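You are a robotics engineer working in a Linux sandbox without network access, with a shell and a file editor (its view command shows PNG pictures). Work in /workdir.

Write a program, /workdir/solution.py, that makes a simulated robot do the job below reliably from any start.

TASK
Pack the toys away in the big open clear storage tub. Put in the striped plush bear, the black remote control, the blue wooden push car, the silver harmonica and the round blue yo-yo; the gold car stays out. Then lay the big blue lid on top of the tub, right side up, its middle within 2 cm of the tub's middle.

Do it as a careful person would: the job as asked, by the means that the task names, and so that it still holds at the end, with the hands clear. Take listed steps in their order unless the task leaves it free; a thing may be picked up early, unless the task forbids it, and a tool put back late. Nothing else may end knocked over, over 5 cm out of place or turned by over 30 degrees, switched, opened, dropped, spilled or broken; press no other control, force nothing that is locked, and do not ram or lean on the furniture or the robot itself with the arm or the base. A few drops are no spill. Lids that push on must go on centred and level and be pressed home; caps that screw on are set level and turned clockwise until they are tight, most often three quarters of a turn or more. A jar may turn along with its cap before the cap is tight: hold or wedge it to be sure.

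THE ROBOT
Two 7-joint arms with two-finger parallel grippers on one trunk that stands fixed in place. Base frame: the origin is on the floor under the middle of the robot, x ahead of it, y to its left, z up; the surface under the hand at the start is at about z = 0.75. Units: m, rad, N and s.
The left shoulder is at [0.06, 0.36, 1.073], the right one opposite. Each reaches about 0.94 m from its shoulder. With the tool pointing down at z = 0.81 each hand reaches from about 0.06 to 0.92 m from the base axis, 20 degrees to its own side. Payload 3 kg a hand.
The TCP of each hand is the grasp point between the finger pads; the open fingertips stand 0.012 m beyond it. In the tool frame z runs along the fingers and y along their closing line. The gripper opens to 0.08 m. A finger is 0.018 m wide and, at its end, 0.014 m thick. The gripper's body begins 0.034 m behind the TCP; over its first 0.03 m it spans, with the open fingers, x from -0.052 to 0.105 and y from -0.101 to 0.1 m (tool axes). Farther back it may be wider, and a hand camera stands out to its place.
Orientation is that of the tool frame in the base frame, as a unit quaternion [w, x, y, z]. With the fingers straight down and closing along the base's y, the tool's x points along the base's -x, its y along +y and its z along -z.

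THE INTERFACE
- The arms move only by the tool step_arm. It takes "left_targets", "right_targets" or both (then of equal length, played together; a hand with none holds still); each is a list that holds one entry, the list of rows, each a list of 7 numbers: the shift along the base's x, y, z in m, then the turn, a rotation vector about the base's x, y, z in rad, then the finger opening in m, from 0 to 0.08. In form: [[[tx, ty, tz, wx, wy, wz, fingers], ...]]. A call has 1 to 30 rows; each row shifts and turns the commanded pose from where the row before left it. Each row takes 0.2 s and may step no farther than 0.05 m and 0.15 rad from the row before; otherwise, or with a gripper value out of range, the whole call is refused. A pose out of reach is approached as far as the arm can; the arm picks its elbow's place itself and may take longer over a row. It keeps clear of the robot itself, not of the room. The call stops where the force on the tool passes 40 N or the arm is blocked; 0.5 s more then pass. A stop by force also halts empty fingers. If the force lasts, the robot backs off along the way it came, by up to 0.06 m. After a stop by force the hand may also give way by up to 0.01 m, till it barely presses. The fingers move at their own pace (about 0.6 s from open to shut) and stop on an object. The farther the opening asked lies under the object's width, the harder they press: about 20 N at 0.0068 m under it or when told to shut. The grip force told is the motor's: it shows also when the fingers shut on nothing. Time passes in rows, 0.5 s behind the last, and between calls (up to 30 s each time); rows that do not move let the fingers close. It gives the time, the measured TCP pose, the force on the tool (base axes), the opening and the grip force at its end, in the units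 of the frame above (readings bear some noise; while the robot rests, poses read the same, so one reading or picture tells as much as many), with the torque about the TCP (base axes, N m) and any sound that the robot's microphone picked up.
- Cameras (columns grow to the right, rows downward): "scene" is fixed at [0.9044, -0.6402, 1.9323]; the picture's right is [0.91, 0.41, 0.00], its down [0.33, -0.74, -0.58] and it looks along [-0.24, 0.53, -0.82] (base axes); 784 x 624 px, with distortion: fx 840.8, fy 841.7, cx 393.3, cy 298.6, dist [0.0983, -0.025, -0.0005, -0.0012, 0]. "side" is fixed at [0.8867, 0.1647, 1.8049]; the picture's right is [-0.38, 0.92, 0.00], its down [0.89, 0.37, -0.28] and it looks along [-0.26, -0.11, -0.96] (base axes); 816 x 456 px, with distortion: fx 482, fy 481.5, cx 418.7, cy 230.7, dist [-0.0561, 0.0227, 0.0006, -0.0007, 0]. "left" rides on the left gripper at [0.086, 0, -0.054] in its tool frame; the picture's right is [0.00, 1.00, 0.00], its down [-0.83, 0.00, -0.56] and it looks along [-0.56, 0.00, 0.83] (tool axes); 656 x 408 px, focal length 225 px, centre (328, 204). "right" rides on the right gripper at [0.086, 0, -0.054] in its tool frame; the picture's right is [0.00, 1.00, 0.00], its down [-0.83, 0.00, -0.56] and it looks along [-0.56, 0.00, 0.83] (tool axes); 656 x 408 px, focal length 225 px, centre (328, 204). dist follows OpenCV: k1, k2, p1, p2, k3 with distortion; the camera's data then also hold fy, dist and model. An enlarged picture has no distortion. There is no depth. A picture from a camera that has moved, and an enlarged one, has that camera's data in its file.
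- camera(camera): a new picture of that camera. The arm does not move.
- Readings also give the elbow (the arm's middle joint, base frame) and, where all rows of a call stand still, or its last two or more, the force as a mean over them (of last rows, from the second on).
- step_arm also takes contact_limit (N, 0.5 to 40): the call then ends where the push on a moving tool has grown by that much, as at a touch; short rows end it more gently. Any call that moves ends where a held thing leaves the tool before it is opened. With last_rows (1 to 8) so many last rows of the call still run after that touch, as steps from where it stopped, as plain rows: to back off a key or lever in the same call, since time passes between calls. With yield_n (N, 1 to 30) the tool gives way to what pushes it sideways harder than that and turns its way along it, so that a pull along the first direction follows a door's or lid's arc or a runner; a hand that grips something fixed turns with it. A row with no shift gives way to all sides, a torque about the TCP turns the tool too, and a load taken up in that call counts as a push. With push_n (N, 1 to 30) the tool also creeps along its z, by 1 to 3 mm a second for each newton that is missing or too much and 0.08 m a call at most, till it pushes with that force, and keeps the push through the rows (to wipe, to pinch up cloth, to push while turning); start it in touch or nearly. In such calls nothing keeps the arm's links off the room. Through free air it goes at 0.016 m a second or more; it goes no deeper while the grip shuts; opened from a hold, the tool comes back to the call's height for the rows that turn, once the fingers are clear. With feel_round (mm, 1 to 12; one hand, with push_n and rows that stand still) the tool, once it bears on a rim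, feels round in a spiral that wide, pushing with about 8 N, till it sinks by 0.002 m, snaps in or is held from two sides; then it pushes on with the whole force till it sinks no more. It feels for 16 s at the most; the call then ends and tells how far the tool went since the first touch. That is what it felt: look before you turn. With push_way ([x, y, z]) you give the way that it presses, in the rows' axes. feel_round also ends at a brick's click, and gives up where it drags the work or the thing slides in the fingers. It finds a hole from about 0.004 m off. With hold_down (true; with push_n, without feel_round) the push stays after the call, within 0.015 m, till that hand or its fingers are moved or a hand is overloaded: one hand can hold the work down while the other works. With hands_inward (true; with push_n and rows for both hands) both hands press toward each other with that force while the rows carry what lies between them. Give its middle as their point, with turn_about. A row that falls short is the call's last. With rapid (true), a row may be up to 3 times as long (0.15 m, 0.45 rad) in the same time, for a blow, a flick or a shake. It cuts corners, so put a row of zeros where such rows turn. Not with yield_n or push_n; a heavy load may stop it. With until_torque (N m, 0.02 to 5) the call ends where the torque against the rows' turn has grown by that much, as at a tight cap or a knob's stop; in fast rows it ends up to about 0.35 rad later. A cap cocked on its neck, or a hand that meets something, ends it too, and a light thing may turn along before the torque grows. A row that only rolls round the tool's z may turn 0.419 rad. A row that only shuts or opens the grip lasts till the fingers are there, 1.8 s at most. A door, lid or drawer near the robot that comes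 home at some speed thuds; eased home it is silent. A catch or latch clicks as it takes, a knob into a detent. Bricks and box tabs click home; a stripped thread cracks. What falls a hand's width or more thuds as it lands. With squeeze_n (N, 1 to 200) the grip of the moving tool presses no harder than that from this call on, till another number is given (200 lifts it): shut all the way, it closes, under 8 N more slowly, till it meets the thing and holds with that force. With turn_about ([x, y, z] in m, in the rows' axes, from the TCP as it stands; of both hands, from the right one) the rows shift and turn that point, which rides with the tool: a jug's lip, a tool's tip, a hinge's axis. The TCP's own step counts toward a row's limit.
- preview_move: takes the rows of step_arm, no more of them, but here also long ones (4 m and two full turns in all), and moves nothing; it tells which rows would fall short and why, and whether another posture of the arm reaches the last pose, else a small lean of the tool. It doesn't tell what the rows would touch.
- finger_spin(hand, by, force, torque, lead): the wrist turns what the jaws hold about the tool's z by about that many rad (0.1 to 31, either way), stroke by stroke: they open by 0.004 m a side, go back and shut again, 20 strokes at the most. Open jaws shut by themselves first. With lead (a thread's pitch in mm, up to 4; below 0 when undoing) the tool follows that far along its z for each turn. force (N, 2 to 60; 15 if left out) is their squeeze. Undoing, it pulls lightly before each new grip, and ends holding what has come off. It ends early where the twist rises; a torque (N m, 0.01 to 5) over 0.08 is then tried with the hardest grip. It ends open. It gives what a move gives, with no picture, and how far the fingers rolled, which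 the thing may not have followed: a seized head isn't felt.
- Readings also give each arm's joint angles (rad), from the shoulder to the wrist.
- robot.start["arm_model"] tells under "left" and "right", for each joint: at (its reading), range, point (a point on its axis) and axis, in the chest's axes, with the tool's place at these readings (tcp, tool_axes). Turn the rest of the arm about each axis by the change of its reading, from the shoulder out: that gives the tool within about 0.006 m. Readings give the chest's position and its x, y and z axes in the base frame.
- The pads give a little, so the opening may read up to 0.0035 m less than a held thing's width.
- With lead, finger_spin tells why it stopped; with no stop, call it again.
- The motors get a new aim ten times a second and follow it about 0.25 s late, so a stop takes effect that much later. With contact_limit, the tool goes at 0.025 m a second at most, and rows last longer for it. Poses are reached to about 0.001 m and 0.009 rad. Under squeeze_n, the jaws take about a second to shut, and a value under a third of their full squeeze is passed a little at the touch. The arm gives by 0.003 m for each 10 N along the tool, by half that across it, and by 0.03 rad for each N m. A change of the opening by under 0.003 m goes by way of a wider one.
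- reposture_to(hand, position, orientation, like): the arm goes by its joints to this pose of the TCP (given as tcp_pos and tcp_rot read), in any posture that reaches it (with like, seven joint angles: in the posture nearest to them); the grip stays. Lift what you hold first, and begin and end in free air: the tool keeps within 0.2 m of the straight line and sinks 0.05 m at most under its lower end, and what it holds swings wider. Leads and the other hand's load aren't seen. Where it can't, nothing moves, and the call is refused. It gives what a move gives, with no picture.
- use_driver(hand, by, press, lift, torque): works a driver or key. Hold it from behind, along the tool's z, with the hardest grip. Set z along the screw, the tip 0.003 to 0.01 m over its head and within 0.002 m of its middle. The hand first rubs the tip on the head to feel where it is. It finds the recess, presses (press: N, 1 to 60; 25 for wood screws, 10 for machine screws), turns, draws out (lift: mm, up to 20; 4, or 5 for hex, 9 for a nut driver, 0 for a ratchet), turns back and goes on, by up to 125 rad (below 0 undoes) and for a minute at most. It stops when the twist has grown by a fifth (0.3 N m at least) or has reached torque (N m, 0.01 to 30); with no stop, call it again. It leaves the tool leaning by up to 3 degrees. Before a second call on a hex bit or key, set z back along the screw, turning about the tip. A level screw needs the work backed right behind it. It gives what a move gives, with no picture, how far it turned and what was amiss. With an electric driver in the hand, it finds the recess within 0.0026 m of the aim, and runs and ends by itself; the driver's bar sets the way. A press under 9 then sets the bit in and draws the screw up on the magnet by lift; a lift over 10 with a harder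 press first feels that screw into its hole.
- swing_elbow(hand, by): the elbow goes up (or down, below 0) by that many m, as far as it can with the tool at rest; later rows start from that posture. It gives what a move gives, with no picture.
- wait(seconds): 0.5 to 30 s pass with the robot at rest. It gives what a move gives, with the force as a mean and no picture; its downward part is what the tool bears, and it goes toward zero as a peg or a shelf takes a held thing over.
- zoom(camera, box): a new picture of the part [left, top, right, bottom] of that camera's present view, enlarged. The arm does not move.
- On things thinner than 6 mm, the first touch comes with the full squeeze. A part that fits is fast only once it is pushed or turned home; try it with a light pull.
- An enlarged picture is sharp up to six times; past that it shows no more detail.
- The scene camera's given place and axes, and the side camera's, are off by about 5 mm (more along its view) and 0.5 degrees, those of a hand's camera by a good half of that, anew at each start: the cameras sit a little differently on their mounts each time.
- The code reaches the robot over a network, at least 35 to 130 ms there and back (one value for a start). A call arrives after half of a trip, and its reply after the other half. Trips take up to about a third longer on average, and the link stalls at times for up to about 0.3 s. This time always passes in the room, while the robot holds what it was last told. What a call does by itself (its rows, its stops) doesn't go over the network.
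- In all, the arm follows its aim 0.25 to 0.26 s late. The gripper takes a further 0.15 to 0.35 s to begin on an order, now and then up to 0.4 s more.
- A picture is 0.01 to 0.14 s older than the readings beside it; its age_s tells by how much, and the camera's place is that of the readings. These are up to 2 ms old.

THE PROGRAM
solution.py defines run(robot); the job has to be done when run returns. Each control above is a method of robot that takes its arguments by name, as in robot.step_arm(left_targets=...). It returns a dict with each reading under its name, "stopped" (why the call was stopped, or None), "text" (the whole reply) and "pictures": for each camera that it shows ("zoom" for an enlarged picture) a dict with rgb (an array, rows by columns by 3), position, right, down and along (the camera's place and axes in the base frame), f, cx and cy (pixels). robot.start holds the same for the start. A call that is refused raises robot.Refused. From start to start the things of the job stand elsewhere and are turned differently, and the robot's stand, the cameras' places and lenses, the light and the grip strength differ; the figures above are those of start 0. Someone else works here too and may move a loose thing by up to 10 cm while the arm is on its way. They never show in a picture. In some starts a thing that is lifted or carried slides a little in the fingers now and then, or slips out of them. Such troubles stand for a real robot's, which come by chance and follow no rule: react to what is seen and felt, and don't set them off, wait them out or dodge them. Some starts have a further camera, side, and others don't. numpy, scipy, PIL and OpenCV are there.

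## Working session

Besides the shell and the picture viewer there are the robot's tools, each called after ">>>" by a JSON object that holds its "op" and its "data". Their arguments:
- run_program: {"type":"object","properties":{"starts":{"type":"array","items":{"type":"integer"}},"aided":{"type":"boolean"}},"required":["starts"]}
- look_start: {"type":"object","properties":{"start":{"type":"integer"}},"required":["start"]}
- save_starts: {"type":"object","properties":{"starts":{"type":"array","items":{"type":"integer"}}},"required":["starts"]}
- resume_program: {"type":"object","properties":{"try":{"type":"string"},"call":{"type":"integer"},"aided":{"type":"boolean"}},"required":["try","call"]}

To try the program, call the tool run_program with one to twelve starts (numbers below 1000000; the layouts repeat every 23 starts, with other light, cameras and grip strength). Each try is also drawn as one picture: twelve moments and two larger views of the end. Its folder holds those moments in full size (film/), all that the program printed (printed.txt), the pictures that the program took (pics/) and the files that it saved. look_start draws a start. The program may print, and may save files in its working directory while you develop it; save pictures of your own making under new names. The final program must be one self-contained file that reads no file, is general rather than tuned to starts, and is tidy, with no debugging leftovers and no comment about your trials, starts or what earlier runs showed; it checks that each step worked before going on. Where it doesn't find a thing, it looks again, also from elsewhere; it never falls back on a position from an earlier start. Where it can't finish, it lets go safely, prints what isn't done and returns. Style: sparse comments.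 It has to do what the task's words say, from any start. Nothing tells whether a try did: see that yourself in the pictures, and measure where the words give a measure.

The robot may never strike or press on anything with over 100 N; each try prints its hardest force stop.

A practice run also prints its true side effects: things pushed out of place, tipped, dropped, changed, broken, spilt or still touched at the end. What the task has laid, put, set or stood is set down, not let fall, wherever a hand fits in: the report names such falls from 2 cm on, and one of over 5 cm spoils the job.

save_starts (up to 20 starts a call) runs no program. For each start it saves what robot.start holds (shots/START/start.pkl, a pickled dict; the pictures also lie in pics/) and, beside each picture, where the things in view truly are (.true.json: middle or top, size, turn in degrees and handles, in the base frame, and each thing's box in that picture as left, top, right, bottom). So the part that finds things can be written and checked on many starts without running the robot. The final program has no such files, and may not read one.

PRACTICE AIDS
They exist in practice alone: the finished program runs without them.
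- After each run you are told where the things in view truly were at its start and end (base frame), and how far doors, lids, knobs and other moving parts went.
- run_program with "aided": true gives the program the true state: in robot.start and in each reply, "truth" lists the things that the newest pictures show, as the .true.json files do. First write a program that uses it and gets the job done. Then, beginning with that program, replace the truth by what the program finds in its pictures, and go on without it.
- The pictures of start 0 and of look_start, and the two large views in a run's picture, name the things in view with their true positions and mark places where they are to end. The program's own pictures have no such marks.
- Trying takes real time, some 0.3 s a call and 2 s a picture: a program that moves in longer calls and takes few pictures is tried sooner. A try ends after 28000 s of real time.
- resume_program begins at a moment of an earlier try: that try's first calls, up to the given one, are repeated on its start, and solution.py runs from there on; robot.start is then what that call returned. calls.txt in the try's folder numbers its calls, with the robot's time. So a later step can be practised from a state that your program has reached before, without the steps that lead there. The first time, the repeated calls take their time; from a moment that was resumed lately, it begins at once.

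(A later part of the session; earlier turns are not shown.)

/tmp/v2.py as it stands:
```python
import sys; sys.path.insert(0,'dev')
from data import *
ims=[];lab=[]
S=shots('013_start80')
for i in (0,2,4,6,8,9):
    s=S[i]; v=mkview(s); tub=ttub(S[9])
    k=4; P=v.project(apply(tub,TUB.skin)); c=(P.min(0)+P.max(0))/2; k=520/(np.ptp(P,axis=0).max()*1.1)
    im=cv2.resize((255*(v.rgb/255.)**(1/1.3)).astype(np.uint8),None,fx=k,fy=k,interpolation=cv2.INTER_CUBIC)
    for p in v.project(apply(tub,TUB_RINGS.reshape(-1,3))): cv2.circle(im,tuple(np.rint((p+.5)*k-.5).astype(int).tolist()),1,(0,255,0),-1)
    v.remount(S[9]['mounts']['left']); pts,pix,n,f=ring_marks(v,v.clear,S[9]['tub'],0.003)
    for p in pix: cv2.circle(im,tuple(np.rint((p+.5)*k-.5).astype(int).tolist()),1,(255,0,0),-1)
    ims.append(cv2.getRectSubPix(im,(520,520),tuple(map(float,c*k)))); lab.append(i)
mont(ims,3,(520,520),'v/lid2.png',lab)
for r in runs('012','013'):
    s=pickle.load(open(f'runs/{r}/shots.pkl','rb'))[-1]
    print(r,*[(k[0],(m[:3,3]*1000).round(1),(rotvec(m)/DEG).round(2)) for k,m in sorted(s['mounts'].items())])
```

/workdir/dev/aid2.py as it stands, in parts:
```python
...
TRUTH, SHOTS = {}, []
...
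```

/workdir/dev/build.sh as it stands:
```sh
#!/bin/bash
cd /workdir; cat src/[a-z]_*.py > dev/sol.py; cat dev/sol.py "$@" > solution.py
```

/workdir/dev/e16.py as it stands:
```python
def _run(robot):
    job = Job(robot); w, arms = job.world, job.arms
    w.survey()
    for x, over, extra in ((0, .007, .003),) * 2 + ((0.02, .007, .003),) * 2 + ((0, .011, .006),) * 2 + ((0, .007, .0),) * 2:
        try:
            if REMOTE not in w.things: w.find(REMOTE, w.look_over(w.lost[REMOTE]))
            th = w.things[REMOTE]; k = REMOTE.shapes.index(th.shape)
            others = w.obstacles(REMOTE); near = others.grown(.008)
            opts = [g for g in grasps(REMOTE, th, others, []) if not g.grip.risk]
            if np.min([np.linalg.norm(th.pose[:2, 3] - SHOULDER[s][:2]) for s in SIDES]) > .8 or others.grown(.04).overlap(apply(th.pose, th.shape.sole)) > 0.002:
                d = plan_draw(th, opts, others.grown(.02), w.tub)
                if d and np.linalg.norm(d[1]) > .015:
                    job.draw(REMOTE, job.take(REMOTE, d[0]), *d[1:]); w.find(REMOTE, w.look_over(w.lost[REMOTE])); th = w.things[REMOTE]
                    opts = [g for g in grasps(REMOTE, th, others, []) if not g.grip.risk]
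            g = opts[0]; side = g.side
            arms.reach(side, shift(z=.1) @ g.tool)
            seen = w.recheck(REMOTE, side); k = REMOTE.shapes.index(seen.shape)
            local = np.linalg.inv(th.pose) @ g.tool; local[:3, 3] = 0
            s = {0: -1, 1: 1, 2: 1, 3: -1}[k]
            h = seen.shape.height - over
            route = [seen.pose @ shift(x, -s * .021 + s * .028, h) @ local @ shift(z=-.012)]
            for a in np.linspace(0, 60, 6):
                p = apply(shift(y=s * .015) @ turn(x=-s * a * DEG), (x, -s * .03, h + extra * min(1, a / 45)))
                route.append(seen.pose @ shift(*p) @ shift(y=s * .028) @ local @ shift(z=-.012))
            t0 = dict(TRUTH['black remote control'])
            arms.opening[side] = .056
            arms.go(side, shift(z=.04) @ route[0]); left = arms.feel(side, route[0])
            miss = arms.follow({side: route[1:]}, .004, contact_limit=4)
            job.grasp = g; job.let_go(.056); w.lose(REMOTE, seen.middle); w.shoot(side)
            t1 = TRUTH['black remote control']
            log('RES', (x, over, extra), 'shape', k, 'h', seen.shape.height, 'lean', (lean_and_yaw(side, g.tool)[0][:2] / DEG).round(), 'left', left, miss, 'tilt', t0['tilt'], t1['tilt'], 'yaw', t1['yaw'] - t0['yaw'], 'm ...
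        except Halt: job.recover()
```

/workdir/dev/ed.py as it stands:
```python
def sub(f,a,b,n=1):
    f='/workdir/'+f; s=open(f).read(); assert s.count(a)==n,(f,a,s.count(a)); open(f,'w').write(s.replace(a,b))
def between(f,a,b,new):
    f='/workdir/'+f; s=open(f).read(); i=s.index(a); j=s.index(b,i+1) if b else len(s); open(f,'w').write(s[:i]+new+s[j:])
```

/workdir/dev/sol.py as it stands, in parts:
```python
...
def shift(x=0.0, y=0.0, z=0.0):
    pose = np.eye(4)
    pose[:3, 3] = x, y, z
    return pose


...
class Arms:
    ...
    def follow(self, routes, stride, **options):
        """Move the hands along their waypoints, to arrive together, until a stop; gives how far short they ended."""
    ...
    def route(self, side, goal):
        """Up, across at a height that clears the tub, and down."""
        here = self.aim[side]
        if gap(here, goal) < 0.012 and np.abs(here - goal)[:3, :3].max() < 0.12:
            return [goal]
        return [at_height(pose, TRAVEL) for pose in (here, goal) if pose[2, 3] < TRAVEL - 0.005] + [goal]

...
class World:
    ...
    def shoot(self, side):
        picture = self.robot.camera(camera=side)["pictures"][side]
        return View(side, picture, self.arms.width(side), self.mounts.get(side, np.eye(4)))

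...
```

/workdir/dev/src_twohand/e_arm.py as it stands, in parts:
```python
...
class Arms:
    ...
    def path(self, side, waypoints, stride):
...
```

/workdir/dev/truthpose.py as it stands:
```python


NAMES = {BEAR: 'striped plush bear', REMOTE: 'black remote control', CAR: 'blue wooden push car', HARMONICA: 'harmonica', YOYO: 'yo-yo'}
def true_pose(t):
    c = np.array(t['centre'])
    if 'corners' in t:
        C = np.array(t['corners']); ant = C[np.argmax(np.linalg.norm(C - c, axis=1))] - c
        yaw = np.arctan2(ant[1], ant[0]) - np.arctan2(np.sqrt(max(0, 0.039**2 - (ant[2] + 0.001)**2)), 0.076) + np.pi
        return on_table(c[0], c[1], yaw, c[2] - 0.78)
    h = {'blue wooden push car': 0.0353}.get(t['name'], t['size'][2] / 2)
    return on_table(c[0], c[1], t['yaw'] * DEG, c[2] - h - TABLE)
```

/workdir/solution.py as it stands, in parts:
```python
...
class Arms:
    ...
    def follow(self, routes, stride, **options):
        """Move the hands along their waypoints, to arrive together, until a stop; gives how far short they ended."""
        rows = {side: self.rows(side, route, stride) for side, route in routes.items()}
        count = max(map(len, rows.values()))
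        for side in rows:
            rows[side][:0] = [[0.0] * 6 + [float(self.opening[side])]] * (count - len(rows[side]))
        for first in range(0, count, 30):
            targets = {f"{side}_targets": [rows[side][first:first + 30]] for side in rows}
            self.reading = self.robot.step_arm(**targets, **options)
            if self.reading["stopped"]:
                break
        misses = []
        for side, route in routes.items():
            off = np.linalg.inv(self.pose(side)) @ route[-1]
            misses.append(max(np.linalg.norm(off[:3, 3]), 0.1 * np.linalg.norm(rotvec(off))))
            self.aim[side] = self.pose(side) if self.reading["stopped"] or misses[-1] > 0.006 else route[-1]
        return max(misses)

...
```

>>> {"op": "run_program", "data": {"starts": [320,322,313,305,310], "aided": true}}

```text
start 320: the program ran to its end; ended at 312 s after 123 calls; force stops 0; side effects: none; picture: runs/040_start320/film.png
truly, at the start (base frame, m): striped plush bear middle [0.607, -0.201, 0.78]; clear storage tub middle [0.543, 0.144, 0.804], turned 106.0 degrees; blue wooden push car middle [0.769, 0.291, 0.785], turned -79.0 degrees; black remote control middle [0.761, -0.229, 0.765], turned -77.0 degrees; yo-yo middle [0.873, -0.006, 0.768], turned 128.0 degrees; harmonica middle [0.57, -0.076, 0.76], turned 167.0 degrees; blue tub lid middle [0.37, -0.228, 0.757], turned -90.0 degrees; orange forward key middle [0.738, -0.201, 0.767], slid to -0.0 (shut 0.0, open 0.002); left car door middle [0.72, -0.436, 0.779], turned to 0.0 degrees (shut 0.0, open 60.0); rear axle middle [0.663, -0.47, 0.765], turned to -0.0 degrees (shut 0.0, open 360.0); gold toy car middle [0.715, -0.469, 0.781], turned -89.0 degrees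; right car door middle [0.721, -0.503, 0.779], turned to 0.0 degrees (shut 0.0, open 60.0); left front wheel middle [0.767, -0.432, 0.765], turned to 0.0 degrees (shut 0.0, open 360.0); front push car wheels middle [0.776, 0.254, 0.766], turned to -0.0 degrees (shut 0.0, open 360.0); rear push car wheels middle [0.762, 0.328, 0.766], turned to -0.0 degrees (shut 0.0, open 360.0)
truly, at the end (base frame, m): striped plush bear middle [0.607, -0.201, 0.78]; clear storage tub middle [0.543, 0.144, 0.804], turned 106.0 degrees; blue wooden push car middle [0.769, 0.291, 0.785], turned -79.0 degrees; black remote control middle [0.761, -0.229, 0.765], turned -77.0 degrees; yo-yo middle [0.873, -0.006, 0.768], turned 128.0 degrees; harmonica middle [0.57, -0.076, 0.76], turned 167.0 degrees; blue tub lid middle [0.37, -0.228, 0.757], turned -90.0 degrees; black reverse key middle [0.747, -0.23, 0.766], slid to -0.0 (shut 0.0, open 0.002); orange forward key middle [0.738, -0.201, 0.767], slid to -0.0 (shut 0.0, open 0.002); clear pencil case middle [0.867, -0.186, 0.76], turned -90.0 degrees; left car door middle [0.72, -0.436, 0.779], turned to 0.0 degrees (shut 0.0, open 60.0); left front wheel middle [0.767, -0.432, 0.765], turned to 0.0 degrees (shut 0.0, open 360.0); clear pencil case lid middle [0.931, -0.186, 0.791], turned to 134.7 degrees (shut 0.0, open 110.0); gold toy car middle [0.715, -0.469, 0.781], turned -89.0 degrees; rear axle middle [0.663, -0.47, 0.765], turned to -0.0 degrees (shut 0.0, open 360.0); right car door middle [0.721, -0.503, 0.779], turned to 0.0 degrees (shut 0.0, open 60.0)
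truly, parts that move: orange forward key slides from 0 (shut) to 2 (open) mm: -0 at the start, -0 to -0 on the way, -0 at the end; left car door turns from 0 (shut) to 60 (open) degrees: 0 at the start, 0 to 0 on the way, 0 at the end; rear axle turns from 0 (shut) to 360 (open) degrees: -0 at the start, -0 to -0 on the way, -0 at the end; right car door turns from 0 (shut) to 60 (open) degrees: 0 at the start, 0 to 0 on the way, 0 at the end; left front wheel turns from 0 (shut) to 360 (open) degrees: 0 at the start, 0 to 0 on the way, 0 at the end; front push car wheels turns from 0 (shut) to 360 (open) degrees: -0 at the start, -0 to -0 on the way, -0 at the end; rear push car wheels turns from 0 (shut) to 360 (open) degrees: -0 at the start, -0 to -0 on the way, -0 at the end; black reverse key slides from 0 (shut) to 2 (open) mm: -0 at the start, -0 to -0 on the way, -0 at the end

start 322: the program ran to its end; ended at 371 s after 143 calls; force stops 0; side effects: none; picture: runs/040_start322/film.png
truly, at the start (base frame, m): striped plush bear middle [0.68, -0.143, 0.78]; clear storage tub middle [0.562, 0.225, 0.804], turned 159.0 degrees; blue wooden push car middle [0.812, 0.374, 0.785], turned -168.0 degrees; black remote control middle [0.772, -0.191, 0.765], turned 111.0 degrees; yo-yo middle [0.771, 0.215, 0.768], turned -81.0 degrees; harmonica middle [0.697, 0.013, 0.76], turned -14.0 degrees; blue tub lid middle [0.42, -0.098, 0.757], turned -90.0 degrees; battery middle [0.61, 0.435, 0.761], turned 3.0 degrees; battery middle [0.61, 0.47, 0.761], turned 0.0 degrees; black reverse key middle [0.786, -0.188, 0.766], slid to -0.0 (shut 0.0, open 0.002); white battery tray middle [0.61, 0.47, 0.757], turned -90.0 degrees; battery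 middle [0.61, 0.505, 0.761], turned -3.0 degrees; orange forward key middle [0.799, -0.216, 0.767], slid to -0.0 (shut 0.0, open 0.002); left car door middle [0.77, -0.305, 0.779], turned to 0.0 degrees (shut 0.0, open 60.0); front push car wheels middle [0.775, 0.366, 0.766], turned to 0.0 degrees (shut 0.0, open 360.0); rear axle middle [0.713, -0.34, 0.765], turned to -0.0 degrees (shut 0.0, open 360.0)
truly, at the end (base frame, m): striped plush bear middle [0.68, -0.143, 0.78]; clear storage tub middle [0.562, 0.225, 0.804], turned 159.0 degrees; blue wooden push car middle [0.812, 0.374, 0.785], turned -168.0 degrees; black remote control middle [0.603, -0.294, 0.766], turned 108.0 degrees; yo-yo middle [0.771, 0.215, 0.768], turned -81.0 degrees; harmonica middle [0.697, 0.013, 0.76], turned -14.0 degrees; blue tub lid middle [0.42, -0.098, 0.757], turned -90.0 degrees; black reverse key middle [0.617, -0.291, 0.767], slid to -0.0 (shut 0.0, open 0.002); orange forward key middle [0.628, -0.32, 0.767], slid to -0.0 (shut 0.0, open 0.002); rear axle middle [0.713, -0.34, 0.765], turned to -0.0 degrees (shut 0.0, open 360.0); left car door middle [0.77, -0.305, 0.779], turned to 0.0 degrees (shut 0.0, open 60.0); gold toy car middle [0.765, -0.339, 0.781], turned -89.0 degrees; right car door middle [0.771, -0.372, 0.779], turned to 0.0 degrees (shut 0.0, open 60.0); left front wheel middle [0.817, -0.302, 0.765], turned to 0.0 degrees (shut 0.0, open 360.0); small steel screwdriver middle [0.741, -0.444, 0.754], turned -149.0 degrees; sponge middle [0.6, 0.645, 0.766]
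truly, parts that move: black reverse key slides from 0 (shut) to 2 (open) mm: -0 at the start, -0 to -0 on the way, -0 at the end; orange forward key slides from 0 (shut) to 2 (open) mm: -0 at the start, -0 to -0 on the way, -0 at the end; left car door turns from 0 (shut) to 60 (open) degrees: 0 at the start, 0 to 0 on the way, 0 at the end; front push car wheels turns from 0 (shut) to 360 (open) degrees: 0 at the start, 0 to 0 on the way, 0 at the end; rear axle turns from 0 (shut) to 360 (open) degrees: -0 at the start, -0 to -0 on the way, -0 at the end; right car door turns from 0 (shut) to 60 (open) degrees: 0 at the start, 0 to 0 on the way, 0 at the end; left front wheel turns from 0 (shut) to 360 (open) degrees: 0 at the start, 0 to 0 on the way, 0 at the end; kitchen scale tare button slides from 0 (shut) to 2 (open) mm: -0 at the start, -0 to -0 on the way, -0 at the end

start 313: the program ran to its end; ended at 310 s after 126 calls; force stops 0; side effects: none; picture: runs/040_start313/film.png
truly, at the start (base frame, m): striped plush bear middle [0.609, -0.271, 0.78]; clear storage tub middle [0.49, 0.182, 0.804], turned 24.0 degrees; blue wooden push car middle [0.719, 0.067, 0.785], turned 54.0 degrees; black remote control middle [0.686, -0.078, 0.765], turned 46.0 degrees; yo-yo middle [0.825, 0.265, 0.768], turned -167.0 degrees; harmonica middle [0.569, -0.079, 0.76], turned -139.0 degrees; blue tub lid middle [0.37, -0.175, 0.757], turned -90.0 degrees; orange forward key middle [0.675, -0.113, 0.767], slid to -0.0 (shut 0.0, open 0.002); black reverse key middle [0.695, -0.089, 0.766], slid to -0.0 (shut 0.0, open 0.002); rear axle middle [0.663, -0.416, 0.765], turned to -0.0 degrees (shut 0.0, open 360.0); left car door middle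 [0.72, -0.382, 0.779], turned to 0.0 degrees (shut 0.0, open 60.0); gold toy car middle [0.715, -0.415, 0.781], turned -89.0 degrees; front push car wheels middle [0.741, 0.098, 0.766], turned to 0.0 degrees (shut 0.0, open 360.0); right car door middle [0.721, -0.449, 0.779], turned to 0.0 degrees (shut 0.0, open 60.0); rear push car wheels middle [0.697, 0.036, 0.766], turned to 0.0 degrees (shut 0.0, open 360.0); left front wheel middle [0.767, -0.378, 0.765], turned to 0.0 degrees (shut 0.0, open 360.0)
truly, at the end (base frame, m): striped plush bear middle [0.609, -0.271, 0.78]; clear storage tub middle [0.49, 0.182, 0.804], turned 24.0 degrees; blue wooden push car middle [0.719, 0.067, 0.785], turned 54.0 degrees; black remote control middle [0.704, -0.116, 0.766], turned 46.0 degrees; yo-yo middle [0.825, 0.265, 0.768], turned -167.0 degrees; harmonica middle [0.569, -0.079, 0.76], turned -139.0 degrees; blue tub lid middle [0.37, -0.175, 0.757], turned -90.0 degrees; black reverse key middle [0.713, -0.127, 0.767], slid to -0.0 (shut 0.0, open 0.002); orange forward key middle [0.693, -0.151, 0.767], slid to -0.0 (shut 0.0, open 0.002); clear pencil case middle [0.867, -0.136, 0.76], turned -90.0 degrees; clear pencil case lid middle [0.931, -0.136, 0.791], turned to 134.7 degrees (shut 0.0, open 110.0); rear push car wheels middle [0.697, 0.036, 0.766], turned to 0.0 degrees (shut 0.0, open 360.0); left car door middle [0.72, -0.382, 0.779], turned to 0.0 degrees (shut 0.0, open 60.0); left front wheel middle [0.767, -0.378, 0.765], turned to 0.0 degrees (shut 0.0, open 360.0); front push car wheels middle [0.741, 0.098, 0.766], turned to 0.0 degrees (shut 0.0, open 360.0); gold toy car middle [0.715, -0.415, 0.781], turned -89.0 degrees
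truly, parts that move: orange forward key slides from 0 (shut) to 2 (open) mm: -0 at the start, -0 to -0 on the way, -0 at the end; black reverse key slides from 0 (shut) to 2 (open) mm: -0 at the start, -0 to -0 on the way, -0 at the end; rear axle turns from 0 (shut) to 360 (open) degrees: -0 at the start, -0 to -0 on the way, -0 at the end; left car door turns from 0 (shut) to 60 (open) degrees: 0 at the start, 0 to 0 on the way, 0 at the end; front push car wheels turns from 0 (shut) to 360 (open) degrees: 0 at the start, 0 to 0 on the way, 0 at the end; right car door turns from 0 (shut) to 60 (open) degrees: 0 at the start, 0 to 0 on the way, 0 at the end; rear push car wheels turns from 0 (shut) to 360 (open) degrees: 0 at the start, 0 to 0 on the way, 0 at the end; left front wheel turns from 0 (shut) to 360 (open) degrees: 0 at the start, 0 to 0 on the way, 0 at the end

start 305: the program ran to its end; ended at 375 s after 147 calls; force stops 0; side effects: none; picture: runs/040_start305/film.png
truly, at the start (base frame, m): striped plush bear middle [0.601, -0.128, 0.78]; clear storage tub middle [0.47, 0.224, 0.804], turned -83.0 degrees; blue wooden push car middle [0.718, 0.311, 0.785], turned 81.0 degrees; black remote control middle [0.74, -0.226, 0.765], turned 79.0 degrees; yo-yo middle [0.867, 0.026, 0.768], turned -90.0 degrees; harmonica middle [0.713, 0.006, 0.76], turned 92.0 degrees; blue tub lid middle [0.337, -0.14, 0.757], turned -90.0 degrees; left car door middle [0.687, -0.348, 0.779], turned to 0.0 degrees (shut 0.0, open 60.0); battery middle [0.56, 0.435, 0.761], turned 3.0 degrees; rear push car wheels middle [0.712, 0.273, 0.766], turned to 0.0 degrees (shut 0.0, open 360.0); front push car wheels middle [0.724, 0.348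, 0.766], turned to 0.0 degrees (shut 0.0, open 360.0); battery middle [0.56, 0.47, 0.761], turned 0.0 degrees; gold toy car middle [0.682, -0.381, 0.781], turned -89.0 degrees; white battery tray middle [0.56, 0.47, 0.757], turned -90.0 degrees; rear axle middle [0.63, -0.382, 0.765], turned to -0.0 degrees (shut 0.0, open 360.0); left front wheel middle [0.734, -0.344, 0.765], turned to 0.0 degrees (shut 0.0, open 360.0)
truly, at the end (base frame, m): striped plush bear middle [0.601, -0.128, 0.78]; clear storage tub middle [0.47, 0.224, 0.804], turned -83.0 degrees; blue wooden push car middle [0.718, 0.311, 0.785], turned 81.0 degrees; black remote control middle [0.53, -0.285, 0.766], turned 76.0 degrees; yo-yo middle [0.867, 0.026, 0.768], turned -90.0 degrees; harmonica middle [0.713, 0.006, 0.76], turned 92.0 degrees; blue tub lid middle [0.337, -0.14, 0.757], turned -90.0 degrees; black reverse key middle [0.544, -0.29, 0.767], slid to -0.0 (shut 0.0, open 0.002); orange forward key middle [0.538, -0.321, 0.767], slid to -0.0 (shut 0.0, open 0.002); rear axle middle [0.63, -0.382, 0.765], turned to -0.0 degrees (shut 0.0, open 360.0); left car door middle [0.687, -0.348, 0.779], turned to 0.0 degrees (shut 0.0, open 60.0); gold toy car middle [0.682, -0.381, 0.781], turned -89.0 degrees; right car door middle [0.688, -0.415, 0.779], turned to 0.0 degrees (shut 0.0, open 60.0); left front wheel middle [0.734, -0.344, 0.765], turned to 0.0 degrees (shut 0.0, open 360.0); right front wheel middle [0.736, -0.417, 0.765], turned to 0.0 degrees (shut 0.0, open 360.0); small steel screwdriver middle [0.657, -0.485, 0.754], turned -149.0 degrees
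truly, parts that move: left car door turns from 0 (shut) to 60 (open) degrees: 0 at the start, 0 to 0 on the way, 0 at the end; rear push car wheels turns from 0 (shut) to 360 (open) degrees: 0 at the start, 0 to 0 on the way, 0 at the end; front push car wheels turns from 0 (shut) to 360 (open) degrees: 0 at the start, 0 to 0 on the way, 0 at the end; rear axle turns from 0 (shut) to 360 (open) degrees: -0 at the start, -0 to -0 on the way, -0 at the end; left front wheel turns from 0 (shut) to 360 (open) degrees: 0 at the start, 0 to 0 on the way, 0 at the end; right car door turns from 0 (shut) to 60 (open) degrees: 0 at the start, 0 to 0 on the way, 0 at the end; right front wheel turns from 0 (shut) to 360 (open) degrees: 0 at the start, 0 to 0 on the way, 0 at the end; clear pencil case lid turns from 0 (shut) to 110 (open) degrees: 134.7 at the start, 134.7 to 134.7 on the way, 134.7 at the end

start 310: the program ran to its end; ended at 317 s after 136 calls; force stops 0; side effects: none; picture: runs/040_start310/film.png
truly, at the start (base frame, m): striped plush bear middle [0.609, -0.372, 0.78]; clear storage tub middle [0.486, 0.017, 0.804], turned 16.0 degrees; blue wooden push car middle [0.621, 0.271, 0.785], turned -50.0 degrees; black remote control middle [0.737, -0.197, 0.765], turned 44.0 degrees; yo-yo middle [0.779, 0.081, 0.768], turned 19.0 degrees; harmonica middle [0.859, 0.01, 0.76], turned -6.0 degrees; blue tub lid middle [0.37, -0.275, 0.757], turned -90.0 degrees; front push car wheels middle [0.646, 0.242, 0.766], turned to -0.0 degrees (shut 0.0, open 360.0); rear push car wheels middle [0.596, 0.3, 0.766], turned to -0.0 degrees (shut 0.0, open 360.0); battery middle [0.56, 0.385, 0.761], turned 3.0 degrees; battery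 middle [0.56, 0.42, 0.761], turned 0.0 degrees; white battery tray middle [0.56, 0.42, 0.757], turned -90.0 degrees; orange forward key middle [0.724, -0.231, 0.767], slid to -0.0 (shut 0.0, open 0.002)
truly, at the end (base frame, m): striped plush bear middle [0.609, -0.372, 0.78]; clear storage tub middle [0.486, 0.017, 0.804], turned 16.0 degrees; blue wooden push car middle [0.621, 0.271, 0.785], turned -50.0 degrees; black remote control middle [0.731, -0.215, 0.766], turned 38.0 degrees; yo-yo middle [0.779, 0.081, 0.768], turned 19.0 degrees; harmonica middle [0.859, 0.01, 0.76], turned -6.0 degrees; blue tub lid middle [0.37, -0.275, 0.757], turned -90.0 degrees; black reverse key middle [0.738, -0.228, 0.767], slid to -0.0 (shut 0.0, open 0.002); orange forward key middle [0.715, -0.248, 0.767], slid to -0.0 (shut 0.0, open 0.002); clear pencil case middle [0.867, -0.186, 0.76], turned -90.0 degrees; clear pencil case lid middle [0.931, -0.186, 0.791], turned to 134.7 degrees (shut 0.0, open 110.0); catch middle [0.891, -0.397, 0.763], slid to -0.0 (shut 0.0, open 0.002); blue pencil case lid middle [0.923, -0.397, 0.776], turned to -0.0 degrees (shut 0.0, open 110.0); left car door middle [0.72, -0.482, 0.779], turned to 0.0 degrees (shut 0.0, open 60.0); blue pencil case middle [0.924, -0.397, 0.759], turned -90.0 degrees; left front wheel middle [0.767, -0.478, 0.765], turned to 0.0 degrees (shut 0.0, open 360.0)
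truly, parts that move: front push car wheels turns from 0 (shut) to 360 (open) degrees: -0 at the start, -0 to -0 on the way, -0 at the end; rear push car wheels turns from 0 (shut) to 360 (open) degrees: -0 at the start, -0 to -0 on the way, -0 at the end; orange forward key slides from 0 (shut) to 2 (open) mm: -0 at the start, -0 to -0 on the way, -0 at the end; black reverse key slides from 0 (shut) to 2 (open) mm: -0 at the start, -0 to -0 on the way, -0 at the end; kitchen scale tare button slides from 0 (shut) to 2 (open) mm: -0 at the start, -0 to -0 on the way, -0 at the end; clear pencil case lid turns from 0 (shut) to 110 (open) degrees: 134.7 at the start, 134.7 to 134.7 on the way, 134.7 at the end; left car door turns from 0 (shut) to 60 (open) degrees: 0 at the start, 0 to 0 on the way, 0 at the end; rear axle turns from 0 (shut) to 360 (open) degrees: -0 at the start, -0 to -0 on the way, -0 at the end
```

```bash
cd /workdir; cp dev/v2.py solution.py; for s in 320 322 313; do echo == $s; grep -h "RES\|HALT" runs/040_start$s/log.txt | tr -s ' ' | cut -c1-170; done
```

```text
== 320
[32/14] RES (0 0.007 0.003) shape 0 h 0.031 lean [ 2. -8.] left 0.001 0.001 tilt 0 0 yaw 0.000 moved [0. 0. 0.]
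[45/18] RES (0 0.007 0.003) shape 0 h 0.031 lean [ 2. -8.] left 0.003 0.003 tilt 0 0 yaw 0.000 moved [0. 0. 0.]
[58/22] RES (0.020 0.007 0.003) shape 0 h 0.031 lean [ 2. -8.] left 0.001 0.001 tilt 0 0 yaw 0.000 moved [0. 0. 0.]
[71/26] RES (0.020 0.007 0.003) shape 0 h 0.031 lean [ 2. -8.] left 0.001 0.001 tilt 0 0 yaw 0.000 moved [0. 0. 0.]
[84/30] RES (0 0.011 0.006) shape 0 h 0.031 lean [ 2. -8.] left 0.001 0.001 tilt 0 0 yaw 0.000 moved [0. 0. 0.]
[97/34] RES (0 0.011 0.006) shape 0 h 0.031 lean [ 2. -8.] left 0.001 0.002 tilt 0 0 yaw 0.000 moved [0. 0. 0.]
[110/38] RES (0 0.007 0.000) shape 0 h 0.031 lean [ 2. -8.] left 0.004 0.004 tilt 0 0 yaw 0.000 moved [0. 0. 0.]
[123/42] RES (0 0.007 0.000) shape 0 h 0.031 lean [ 2. -8.] left 0.002 0.002 tilt 0 0 yaw 0.000 moved [0. 0. 0.]
== 322
[48/18] RES (0 0.007 0.003) shape 0 h 0.031 lean [ 0. -0.] left 0.003 0.003 tilt 0 0 yaw 0.000 moved [0. 0. 0.]
[63/22] RES (0 0.007 0.003) shape 0 h 0.031 lean [ 0. -0.] left 0.001 0.002 tilt 0 0 yaw 0.000 moved [0.001 0. 0. ]
[76/26] RES (0.020 0.007 0.003) shape 0 h 0.031 lean [ 0. -0.] left 0.002 0.002 tilt 0 0 yaw 0.000 moved [0. 0. 0.]
[89/30] RES (0.020 0.007 0.003) shape 0 h 0.031 lean [ 0. -0.] left 0.002 0.002 tilt 0 0 yaw -3.000 moved [0.004 0.002 0. ]
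[104/34] RES (0 0.011 0.006) shape 0 h 0.031 lean [ 0. -0.] left 0.001 0.001 tilt 0 0 yaw 0.000 moved [0.005 0.001 0. ]
[117/38] RES (0 0.011 0.006) shape 0 h 0.031 lean [ 0. -0.] left 0.002 0.002 tilt 0 0 yaw 0.000 moved [0.005 0.002 0. ]
[130/42] RES (0 0.007 0.000) shape 0 h 0.031 lean [ 0. -0.] left 0.001 0.001 tilt 0 0 yaw 1.000 moved [0.002 0. 0. ]
[143/46] RES (0 0.007 0.000) shape 0 h 0.031 lean [ 0. -0.] left 0.002 0.001 tilt 0 0 yaw -1.000 moved [0.006 0.002 0. ]
== 313
[50/18] RES (0 0.007 0.003) shape 0 h 0.031 lean [ 0. -0.] left 0.002 0.027 tilt 0 0 yaw 0.000 moved [ 0.002 -0.002 0. ]
[68/22] RES (0 0.007 0.003) shape 0 h 0.031 lean [ 0. -0.] left 0.002 0.032 tilt 0 0 yaw 0.000 moved [ 0.002 -0.002 0. ]
[69/22] HALT the arm fell short
[85/26] RES (0.020 0.007 0.003) shape 0 h 0.031 lean [ 0. -0.] left 0.002 0.042 tilt 0 0 yaw 0.000 moved [0. 0. 0.]
[86/26] HALT the arm fell short
[100/30] RES (0 0.011 0.006) shape 0 h 0.031 lean [ 0. -0.] left 0.003 0.003 tilt 0 0 yaw 0.000 moved [ 0.005 -0.005 0. ]
[113/34] RES (0 0.007 0.000) shape 0 h 0.031 lean [ 0. -0.] left 0.002 0.002 tilt 0 0 yaw 0.000 moved [ 0.003 -0.003 0. ]
[126/38] RES (0 0.007 0.000) shape 0 h 0.031 lean [ 0. -0.] left 0.001 0.002 tilt 0 0 yaw 0.000 moved [ 0.002 -0.002 0. ]
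```

```bash
cd /workdir; python - <<'E'
import sys; sys.path.insert(0,'dev')
from ed import *
sub('dev/e16.py',"for x, over, extra in ((0, .007, .003),) * 2 + ((0.02, .007, .003),) * 2 + ((0, .011, .006),) * 2 + ((0, .007, .0),) * 2:","for x, over, extra in ((0, .016, .030),) * 2 + ((0, .021, .029),) * 2 + ((0, .012, .030),) * 2 + ((-.025, .018, .032),) * 2+ ((0, .022, .024),) * 2:")
between('dev/e16.py',"            h = seen.shape.height - over","            t0 = dict","""            route = [seen.pose @ shift(x, s * (y + .028), over + f * (extra - over)) @ local @ shift(z=-.012) for y, f in ((-.021, 0), (-.012, 0), (-.004, .55), (.005, .9), (.014, 1), (.02, 1))]
""")
sub('dev/e16.py',"miss = arms.follow({side: route[1:]}, .004, contact_limit=4)","""tl = []
            for r in route[1:]:
                miss = arms.follow({side: [r]}, .004, contact_limit=4); w.shoot(side); tl.append(TRUTH['black remote control']['tilt'])""")
sub('dev/e16.py',"t0['tilt'], t1['tilt']","tl, t1['tilt']")
E
dev/build.sh dev/truthpose.py dev/aid2.py dev/e16.py
```

```text
(no output)
```

>>> {"op": "run_program", "data": {"starts": [320,322], "aided": true}}

```text
start 320: the program ran to its end; ended at 512 s after 289 calls; force stops 0; side effects: none; picture: runs/041_start320/film.png
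truly, at the start (base frame, m): striped plush bear middle [0.607, -0.201, 0.78]; clear storage tub middle [0.543, 0.144, 0.804], turned 106.0 degrees; blue wooden push car middle [0.769, 0.291, 0.785], turned -79.0 degrees; black remote control middle [0.761, -0.229, 0.765], turned -77.0 degrees; yo-yo middle [0.873, -0.006, 0.768], turned 128.0 degrees; harmonica middle [0.57, -0.076, 0.76], turned 167.0 degrees; blue tub lid middle [0.37, -0.228, 0.757], turned -90.0 degrees; orange forward key middle [0.738, -0.201, 0.767], slid to -0.0 (shut 0.0, open 0.002); left car door middle [0.72, -0.436, 0.779], turned to 0.0 degrees (shut 0.0, open 60.0); rear axle middle [0.663, -0.47, 0.765], turned to -0.0 degrees (shut 0.0, open 360.0); gold toy car middle [0.715, -0.469, 0.781], turned -89.0 degrees; right car door middle [0.721, -0.503, 0.779], turned to 0.0 degrees (shut 0.0, open 60.0); left front wheel middle [0.767, -0.432, 0.765], turned to 0.0 degrees (shut 0.0, open 360.0); front push car wheels middle [0.776, 0.254, 0.766], turned to -0.0 degrees (shut 0.0, open 360.0); rear push car wheels middle [0.762, 0.328, 0.766], turned to -0.0 degrees (shut 0.0, open 360.0)
truly, at the end (base frame, m): striped plush bear middle [0.607, -0.201, 0.78]; clear storage tub middle [0.543, 0.144, 0.804], turned 106.0 degrees; blue wooden push car middle [0.769, 0.291, 0.785], turned -79.0 degrees; black remote control middle [0.546, -0.359, 0.766], turned -49.0 degrees; yo-yo middle [0.873, -0.006, 0.768], turned 128.0 degrees; harmonica middle [0.57, -0.076, 0.76], turned 167.0 degrees; blue tub lid middle [0.37, -0.228, 0.757], turned -90.0 degrees; black reverse key middle [0.534, -0.366, 0.767], slid to -0.0 (shut 0.0, open 0.002); orange forward key middle [0.513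, -0.344, 0.767], slid to -0.0 (shut 0.0, open 0.002); rear axle middle [0.663, -0.47, 0.765], turned to -0.0 degrees (shut 0.0, open 360.0); left car door middle [0.72, -0.436, 0.779], turned to 0.0 degrees (shut 0.0, open 60.0); gold toy car middle [0.715, -0.469, 0.781], turned -89.0 degrees; right car door middle [0.721, -0.503, 0.779], turned to 0.0 degrees (shut 0.0, open 60.0); left front wheel middle [0.767, -0.432, 0.765], turned to 0.0 degrees (shut 0.0, open 360.0); small steel screwdriver middle [0.69, -0.574, 0.754], turned -149.0 degrees; sponge middle [0.55, 0.595, 0.766]
truly, parts that move: orange forward key slides from 0 (shut) to 2 (open) mm: -0 at the start, -0 to -0 on the way, -0 at the end; left car door turns from 0 (shut) to 60 (open) degrees: 0 at the start, 0 to 0 on the way, 0 at the end; rear axle turns from 0 (shut) to 360 (open) degrees: -0 at the start, -0 to -0 on the way, -0 at the end; right car door turns from 0 (shut) to 60 (open) degrees: 0 at the start, 0 to 0 on the way, 0 at the end; left front wheel turns from 0 (shut) to 360 (open) degrees: 0 at the start, 0 to 0 on the way, 0 at the end; front push car wheels turns from 0 (shut) to 360 (open) degrees: -0 at the start, -0 to -0 on the way, -0 at the end; rear push car wheels turns from 0 (shut) to 360 (open) degrees: -0 at the start, -0 to -0 on the way, -0 at the end; black reverse key slides from 0 (shut) to 2 (open) mm: -0 at the start, -0 to -0 on the way, -0 at the end

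start 322: the program ran to its end; ended at 647 s after 334 calls; force stops 0; side effects: none; picture: runs/041_start322/film.png
truly, at the start (base frame, m): striped plush bear middle [0.68, -0.143, 0.78]; clear storage tub middle [0.562, 0.225, 0.804], turned 159.0 degrees; blue wooden push car middle [0.812, 0.374, 0.785], turned -168.0 degrees; black remote control middle [0.772, -0.191, 0.765], turned 111.0 degrees; yo-yo middle [0.771, 0.215, 0.768], turned -81.0 degrees; harmonica middle [0.697, 0.013, 0.76], turned -14.0 degrees; blue tub lid middle [0.42, -0.098, 0.757], turned -90.0 degrees; battery middle [0.61, 0.435, 0.761], turned 3.0 degrees; battery middle [0.61, 0.47, 0.761], turned 0.0 degrees; black reverse key middle [0.786, -0.188, 0.766], slid to -0.0 (shut 0.0, open 0.002); white battery tray middle [0.61, 0.47, 0.757], turned -90.0 degrees; battery middle [0.61, 0.505, 0.761], turned -3.0 degrees; orange forward key middle [0.799, -0.216, 0.767], slid to -0.0 (shut 0.0, open 0.002); left car door middle [0.77, -0.305, 0.779], turned to 0.0 degrees (shut 0.0, open 60.0); front push car wheels middle [0.775, 0.366, 0.766], turned to 0.0 degrees (shut 0.0, open 360.0); rear axle middle [0.713, -0.34, 0.765], turned to -0.0 degrees (shut 0.0, open 360.0)
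truly, at the end (base frame, m): striped plush bear middle [0.68, -0.143, 0.78]; clear storage tub middle [0.562, 0.225, 0.804], turned 159.0 degrees; blue wooden push car middle [0.812, 0.374, 0.785], turned -168.0 degrees; black remote control middle [0.6, -0.263, 0.766], turned 138.0 degrees; yo-yo middle [0.771, 0.215, 0.768], turned -81.0 degrees; harmonica middle [0.697, 0.013, 0.76], turned -14.0 degrees; blue tub lid middle [0.42, -0.098, 0.757], turned -90.0 degrees; black reverse key middle [0.611, -0.254, 0.767], slid to -0.0 (shut 0.0, open 0.002); orange forward key middle [0.635, -0.274, 0.767], slid to -0.0 (shut 0.0, open 0.002); rear axle middle [0.713, -0.34, 0.765], turned to -0.0 degrees (shut 0.0, open 360.0); left car door middle [0.77, -0.305, 0.779], turned to 0.0 degrees (shut 0.0, open 60.0); gold toy car middle [0.765, -0.339, 0.781], turned -89.0 degrees; right car door middle [0.771, -0.372, 0.779], turned to 0.0 degrees (shut 0.0, open 60.0); left front wheel middle [0.817, -0.302, 0.765], turned to 0.0 degrees (shut 0.0, open 360.0); small steel screwdriver middle [0.741, -0.444, 0.754], turned -149.0 degrees; sponge middle [0.6, 0.645, 0.766]
truly, parts that move: black reverse key slides from 0 (shut) to 2 (open) mm: -0 at the start, -0 to -0 on the way, -0 at the end; orange forward key slides from 0 (shut) to 2 (open) mm: -0 at the start, -0 to -0 on the way, -0 at the end; left car door turns from 0 (shut) to 60 (open) degrees: 0 at the start, 0 to 0 on the way, 0 at the end; front push car wheels turns from 0 (shut) to 360 (open) degrees: 0 at the start, 0 to 0 on the way, 0 at the end; rear axle turns from 0 (shut) to 360 (open) degrees: -0 at the start, -0 to -0 on the way, -0 at the end; right car door turns from 0 (shut) to 60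 (open) degrees: 0 at the start, 0 to 0 on the way, 0 at the end; left front wheel turns from 0 (shut) to 360 (open) degrees: 0 at the start, 0 to 0 on the way, 0 at the end; kitchen scale tare button slides from 0 (shut) to 2 (open) mm: -0 at the start, -0 to -0 on the way, -0 at the end
```

```bash
cd /workdir; cp dev/v2.py solution.py; for s in 320 322; do echo == $s; grep -h "RES\|HALT" runs/041_start$s/log.txt | tr -s ' ' | cut -c1-190; done
```

```text
== 320
[40/19] RES (0 0.016 0.030) shape 0 h 0.031 lean [ 2. -8.] left 0.002 0.002 tilt [0, 0, 0, 0, 0] 0 yaw 1.000 moved [-0.011 -0.003 0.001]
[61/28] RES (0 0.016 0.030) shape 0 h 0.031 lean [ 2. -8.] left 0.002 0.002 tilt [0, 0, 0, 0, 0] 0 yaw -1.000 moved [-0.013 -0.003 0. ]
[82/37] RES (0 0.021 0.029) shape 0 h 0.031 lean [ 0. -0.] left 0.002 0.002 tilt [0, 0, 0, 0, 0] 0 yaw 0.000 moved [-0.012 -0.004 0. ]
[103/46] RES (0 0.021 0.029) shape 0 h 0.031 lean [ 0. -0.] left 0.001 0.002 tilt [0, 0, 0, 0, 0] 0 yaw 0.000 moved [-0.015 -0.003 0. ]
[124/55] RES (0 0.012 0.030) shape 0 h 0.031 lean [ 0. -0.] left 0.002 0.001 tilt [0, 0, 0, 0, 0] 0 yaw -1.000 moved [-0.022 -0.006 0. ]
[159/68] RES (0 0.012 0.030) shape 0 h 0.031 lean [ 0. -0.] left 0.002 0.002 tilt [0, 0, 0, 0, 0] 0 yaw -1.000 moved [-0.025 -0.006 -0.001]
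[194/81] RES (-0.025 0.018 0.032) shape 0 h 0.031 lean [ 0. -0.] left 0.004 0.004 tilt [0, 0, 0, 0, 0] 0 yaw 17.000 moved [-0.021 -0.006 0. ]
[229/94] RES (-0.025 0.018 0.032) shape 0 h 0.031 lean [ 0. -0.] left 0.001 0.002 tilt [0, 0, 0, 0, 0] 0 yaw 10.000 moved [-0.011 -0.006 0. ]
[250/103] RES (0 0.022 0.024) shape 0 h 0.031 lean [ 0. -0.] left 0.001 0.001 tilt [0, 0, 0, 0, 0] 0 yaw 0.000 moved [-0.023 -0.021 0. ]
[289/116] RES (0 0.022 0.024) shape 0 h 0.031 lean [ 0. -0.] left 0.001 0.001 tilt [0, 0, 0, 0, 0] 0 yaw 0.000 moved [-0.025 -0.02 0. ]
== 322
[56/23] RES (0 0.016 0.030) shape 0 h 0.031 lean [ 0. -0.] left 0.002 0.002 tilt [0, 0, 0, 0, 0] 0 yaw 0.000 moved [0.013 0.005 0. ]
[77/32] RES (0 0.016 0.030) shape 0 h 0.031 lean [ 0. -0.] left 0.001 0.002 tilt [0, 0, 0, 0, 0] 0 yaw -1.000 moved [ 0.019 0.006 -0.001]
[112/45] RES (0 0.021 0.029) shape 0 h 0.031 lean [ 0. -0.] left 0.003 0.002 tilt [0, 0, 0, 0, 0] 0 yaw -1.000 moved [0.033 0.01 0. ]
[147/58] RES (0 0.021 0.029) shape 0 h 0.031 lean [ 0. -0.] left 0.001 0.003 tilt [0, 0, 0, 0, 0] 0 yaw -1.000 moved [0.033 0.011 0. ]
[182/71] RES (0 0.012 0.030) shape 0 h 0.031 lean [ 0. -0.] left 0.001 0.002 tilt [0, 0, 0, 0, 0] 0 yaw -1.000 moved [0.018 0.005 0. ]
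[203/80] RES (0 0.012 0.030) shape 0 h 0.031 lean [ 0. -0.] left 0.001 0.001 tilt [0, 0, 0, 0, 0] 0 yaw 0.000 moved [0.032 0.009 0. ]
[238/93] RES (-0.025 0.018 0.032) shape 0 h 0.031 lean [ 0. -0.] left 0.003 0.003 tilt [0, 0, 0, 0, 0] 0 yaw 14.000 moved [0.017 0.006 0. ]
[275/106] RES (-0.025 0.018 0.032) shape 0 h 0.031 lean [ 0. -0.] left 0.002 0.001 tilt [0, 0, 0, 0, 0] 0 yaw 18.000 moved [0.02 0.012 0. ]
[312/119] RES (0 0.022 0.024) shape 0 h 0.031 lean [ 0. -0.] left 0.001 0.001 tilt [0, 0, 0, 0, 0] 0 yaw -1.000 moved [0.022 0.024 0. ]
[334/128] RES (0 0.022 0.024) shape 0 h 0.031 lean [ 0. -0.] left 0.003 0.003 tilt [0, 0, 0, 0, 0] 0 yaw 0.000 moved [0.02 0.024 0. ]
```

```bash
cd /workdir; sed -n 82,150p runs/039_start320/calls.txt | tr '\n' ';' | sed 's/step_arm/S/g; s/camera/C/g'; printf 'def run(robot):\n    robot.wait(seconds=1)\n' > solution.py
```

```text
82 190.6 s S;83 190.7 s C;84 192.4 s S;85 198.9 s S;86 203.7 s S;87 203.7 s C;88 204.5 s S;89 211.1 s S;90 212.6 s S;91 213.7 s wait;92 215.0 s S;93 218.3 s S;94 220.4 s S;95 222.9 s reposture_to;96 229.5 s S;97 233.8 s S;98 233.9 s C;99 236.2 s S;100 236.3 s C;101 245.2 s S;102 245.3 s C;103 246.6 s S;104 251.1 s S;105 251.2 s C;106 253.1 s S;107 259.4 s S;108 259.5 s C;109 260.3 s S;110 266.8 s S;111 268.4 s S;112 269.5 s wait;113 272.4 s S;114 272.5 s C;115 273.5 s S;116 280.0 s S;117 281.5 s S;118 282.6 s wait;119 283.9 s S;120 286.7 s S;121 288.8 s S;122 290.1 s reposture_to;123 293.8 s S;124 293.9 s C;125 296.0 s S;126 296.1 s C;127 304.3 s S;128 305.9 s S;129 305.9 s C;130 307.0 s S;131 311.7 s S;132 311.8 s C;133 312.6 s S;134 315.9 s S;135 318.1 s S;136 319.6 s reposture_to;137 322.0 s S;138 322.1 s C;139 323.1 s S;140 327.8 s S;141 329.5 s S;142 336.0 s S;143 340.0 s S;144 340.1 s C;145 341.0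 s S;146 347.0 s S;147 348.0 s wait;148 349.2 s S;149 351.9 s S;150 354.1 s S;
```

>>> {"op": "resume_program", "data": {"try": "039_start320", "call": 98}}

```text
start 320: the program ran to its end; ended at 235 s after 1 calls; force stops 0; side effects: none; picture: runs/042_start320/film.png
truly, at the start (base frame, m): striped plush bear middle [0.607, -0.201, 0.78]; clear storage tub middle [0.543, 0.144, 0.804], turned 106.0 degrees; blue wooden push car middle [0.769, 0.291, 0.785], turned -79.0 degrees; black remote control middle [0.761, -0.229, 0.765], turned -77.0 degrees; yo-yo middle [0.873, -0.006, 0.768], turned 128.0 degrees; harmonica middle [0.57, -0.076, 0.76], turned 167.0 degrees; blue tub lid middle [0.37, -0.228, 0.757], turned -90.0 degrees; orange forward key middle [0.738, -0.201, 0.767], slid to -0.0 (shut 0.0, open 0.002); left car door middle [0.72, -0.436, 0.779], turned to 0.0 degrees (shut 0.0, open 60.0); rear axle middle [0.663, -0.47, 0.765], turned to -0.0 degrees (shut 0.0, open 360.0); gold toy car middle [0.715, -0.469, 0.781], turned -89.0 degrees; right car door middle [0.721, -0.503, 0.779], turned to 0.0 degrees (shut 0.0, open 60.0); left front wheel middle [0.767, -0.432, 0.765], turned to 0.0 degrees (shut 0.0, open 360.0); front push car wheels middle [0.776, 0.254, 0.766], turned to -0.0 degrees (shut 0.0, open 360.0); rear push car wheels middle [0.762, 0.328, 0.766], turned to -0.0 degrees (shut 0.0, open 360.0)
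truly, at the end (base frame, m): striped plush bear middle [0.526, 0.209, 0.785]; clear storage tub middle [0.544, 0.142, 0.804], turned 106.0 degrees; blue wooden push car middle [0.769, 0.291, 0.785], turned -79.0 degrees; black remote control middle [0.555, 0.144, 0.772], turned -164.0 degrees; yo-yo middle [0.873, -0.006, 0.768], turned 128.0 degrees; harmonica middle [0.57, -0.076, 0.76], turned 167.0 degrees; blue tub lid middle [0.37, -0.228, 0.757], turned -90.0 degrees; front push car wheels middle [0.776, 0.254, 0.766], turned to -0.0 degrees (shut 0.0, open 360.0); rear axle middle [0.663, -0.47, 0.765], turned to -0.0 degrees (shut 0.0, open 360.0); right car door middle [0.721, -0.503, 0.779], turned to 0.0 degrees (shut 0.0, open 60.0); small steel screwdriver middle [0.69, -0.574, 0.754], turned -149.0 degrees; gold toy car middle [0.715, -0.469, 0.781], turned -89.0 degrees; battery middle [0.56, 0.385, 0.761], turned 3.0 degrees; rear push car wheels middle [0.762, 0.328, 0.766], turned to -0.0 degrees (shut 0.0, open 360.0); left car door middle [0.72, -0.436, 0.779], turned to 0.0 degrees (shut 0.0, open 60.0); right front wheel middle [0.769, -0.505, 0.765], turned to 0.0 degrees (shut 0.0, open 360.0)
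truly, parts that move: orange forward key slides from 0 (shut) to 2 (open) mm: -0 at the start, -0 to 0.2 on the way, -0 at the end; left car door turns from 0 (shut) to 60 (open) degrees: 0 at the start, 0 to 0 on the way, 0 at the end; rear axle turns from 0 (shut) to 360 (open) degrees: -0 at the start, -0 to -0 on the way, -0 at the end; right car door turns from 0 (shut) to 60 (open) degrees: 0 at the start, 0 to 0 on the way, 0 at the end; left front wheel turns from 0 (shut) to 360 (open) degrees: 0 at the start, 0 to 0 on the way, 0 at the end; front push car wheels turns from 0 (shut) to 360 (open) degrees: -0 at the start, -0 to -0 on the way, -0 at the end; rear push car wheels turns from 0 (shut) to 360 (open) degrees: -0 at the start, -0 to -0 on the way, -0 at the end; kitchen scale tare button slides from 0 (shut) to 2 (open) mm: -0 at the start, -0 to -0 on the way, -0 at the end
```

```bash
cd /workdir; cp dev/v2.py solution.py
```

```text
(no output)
```

```bash
cd /workdir; dev/build.sh dev/truthpose.py dev/aid2.py
```

```text
(no output)
```

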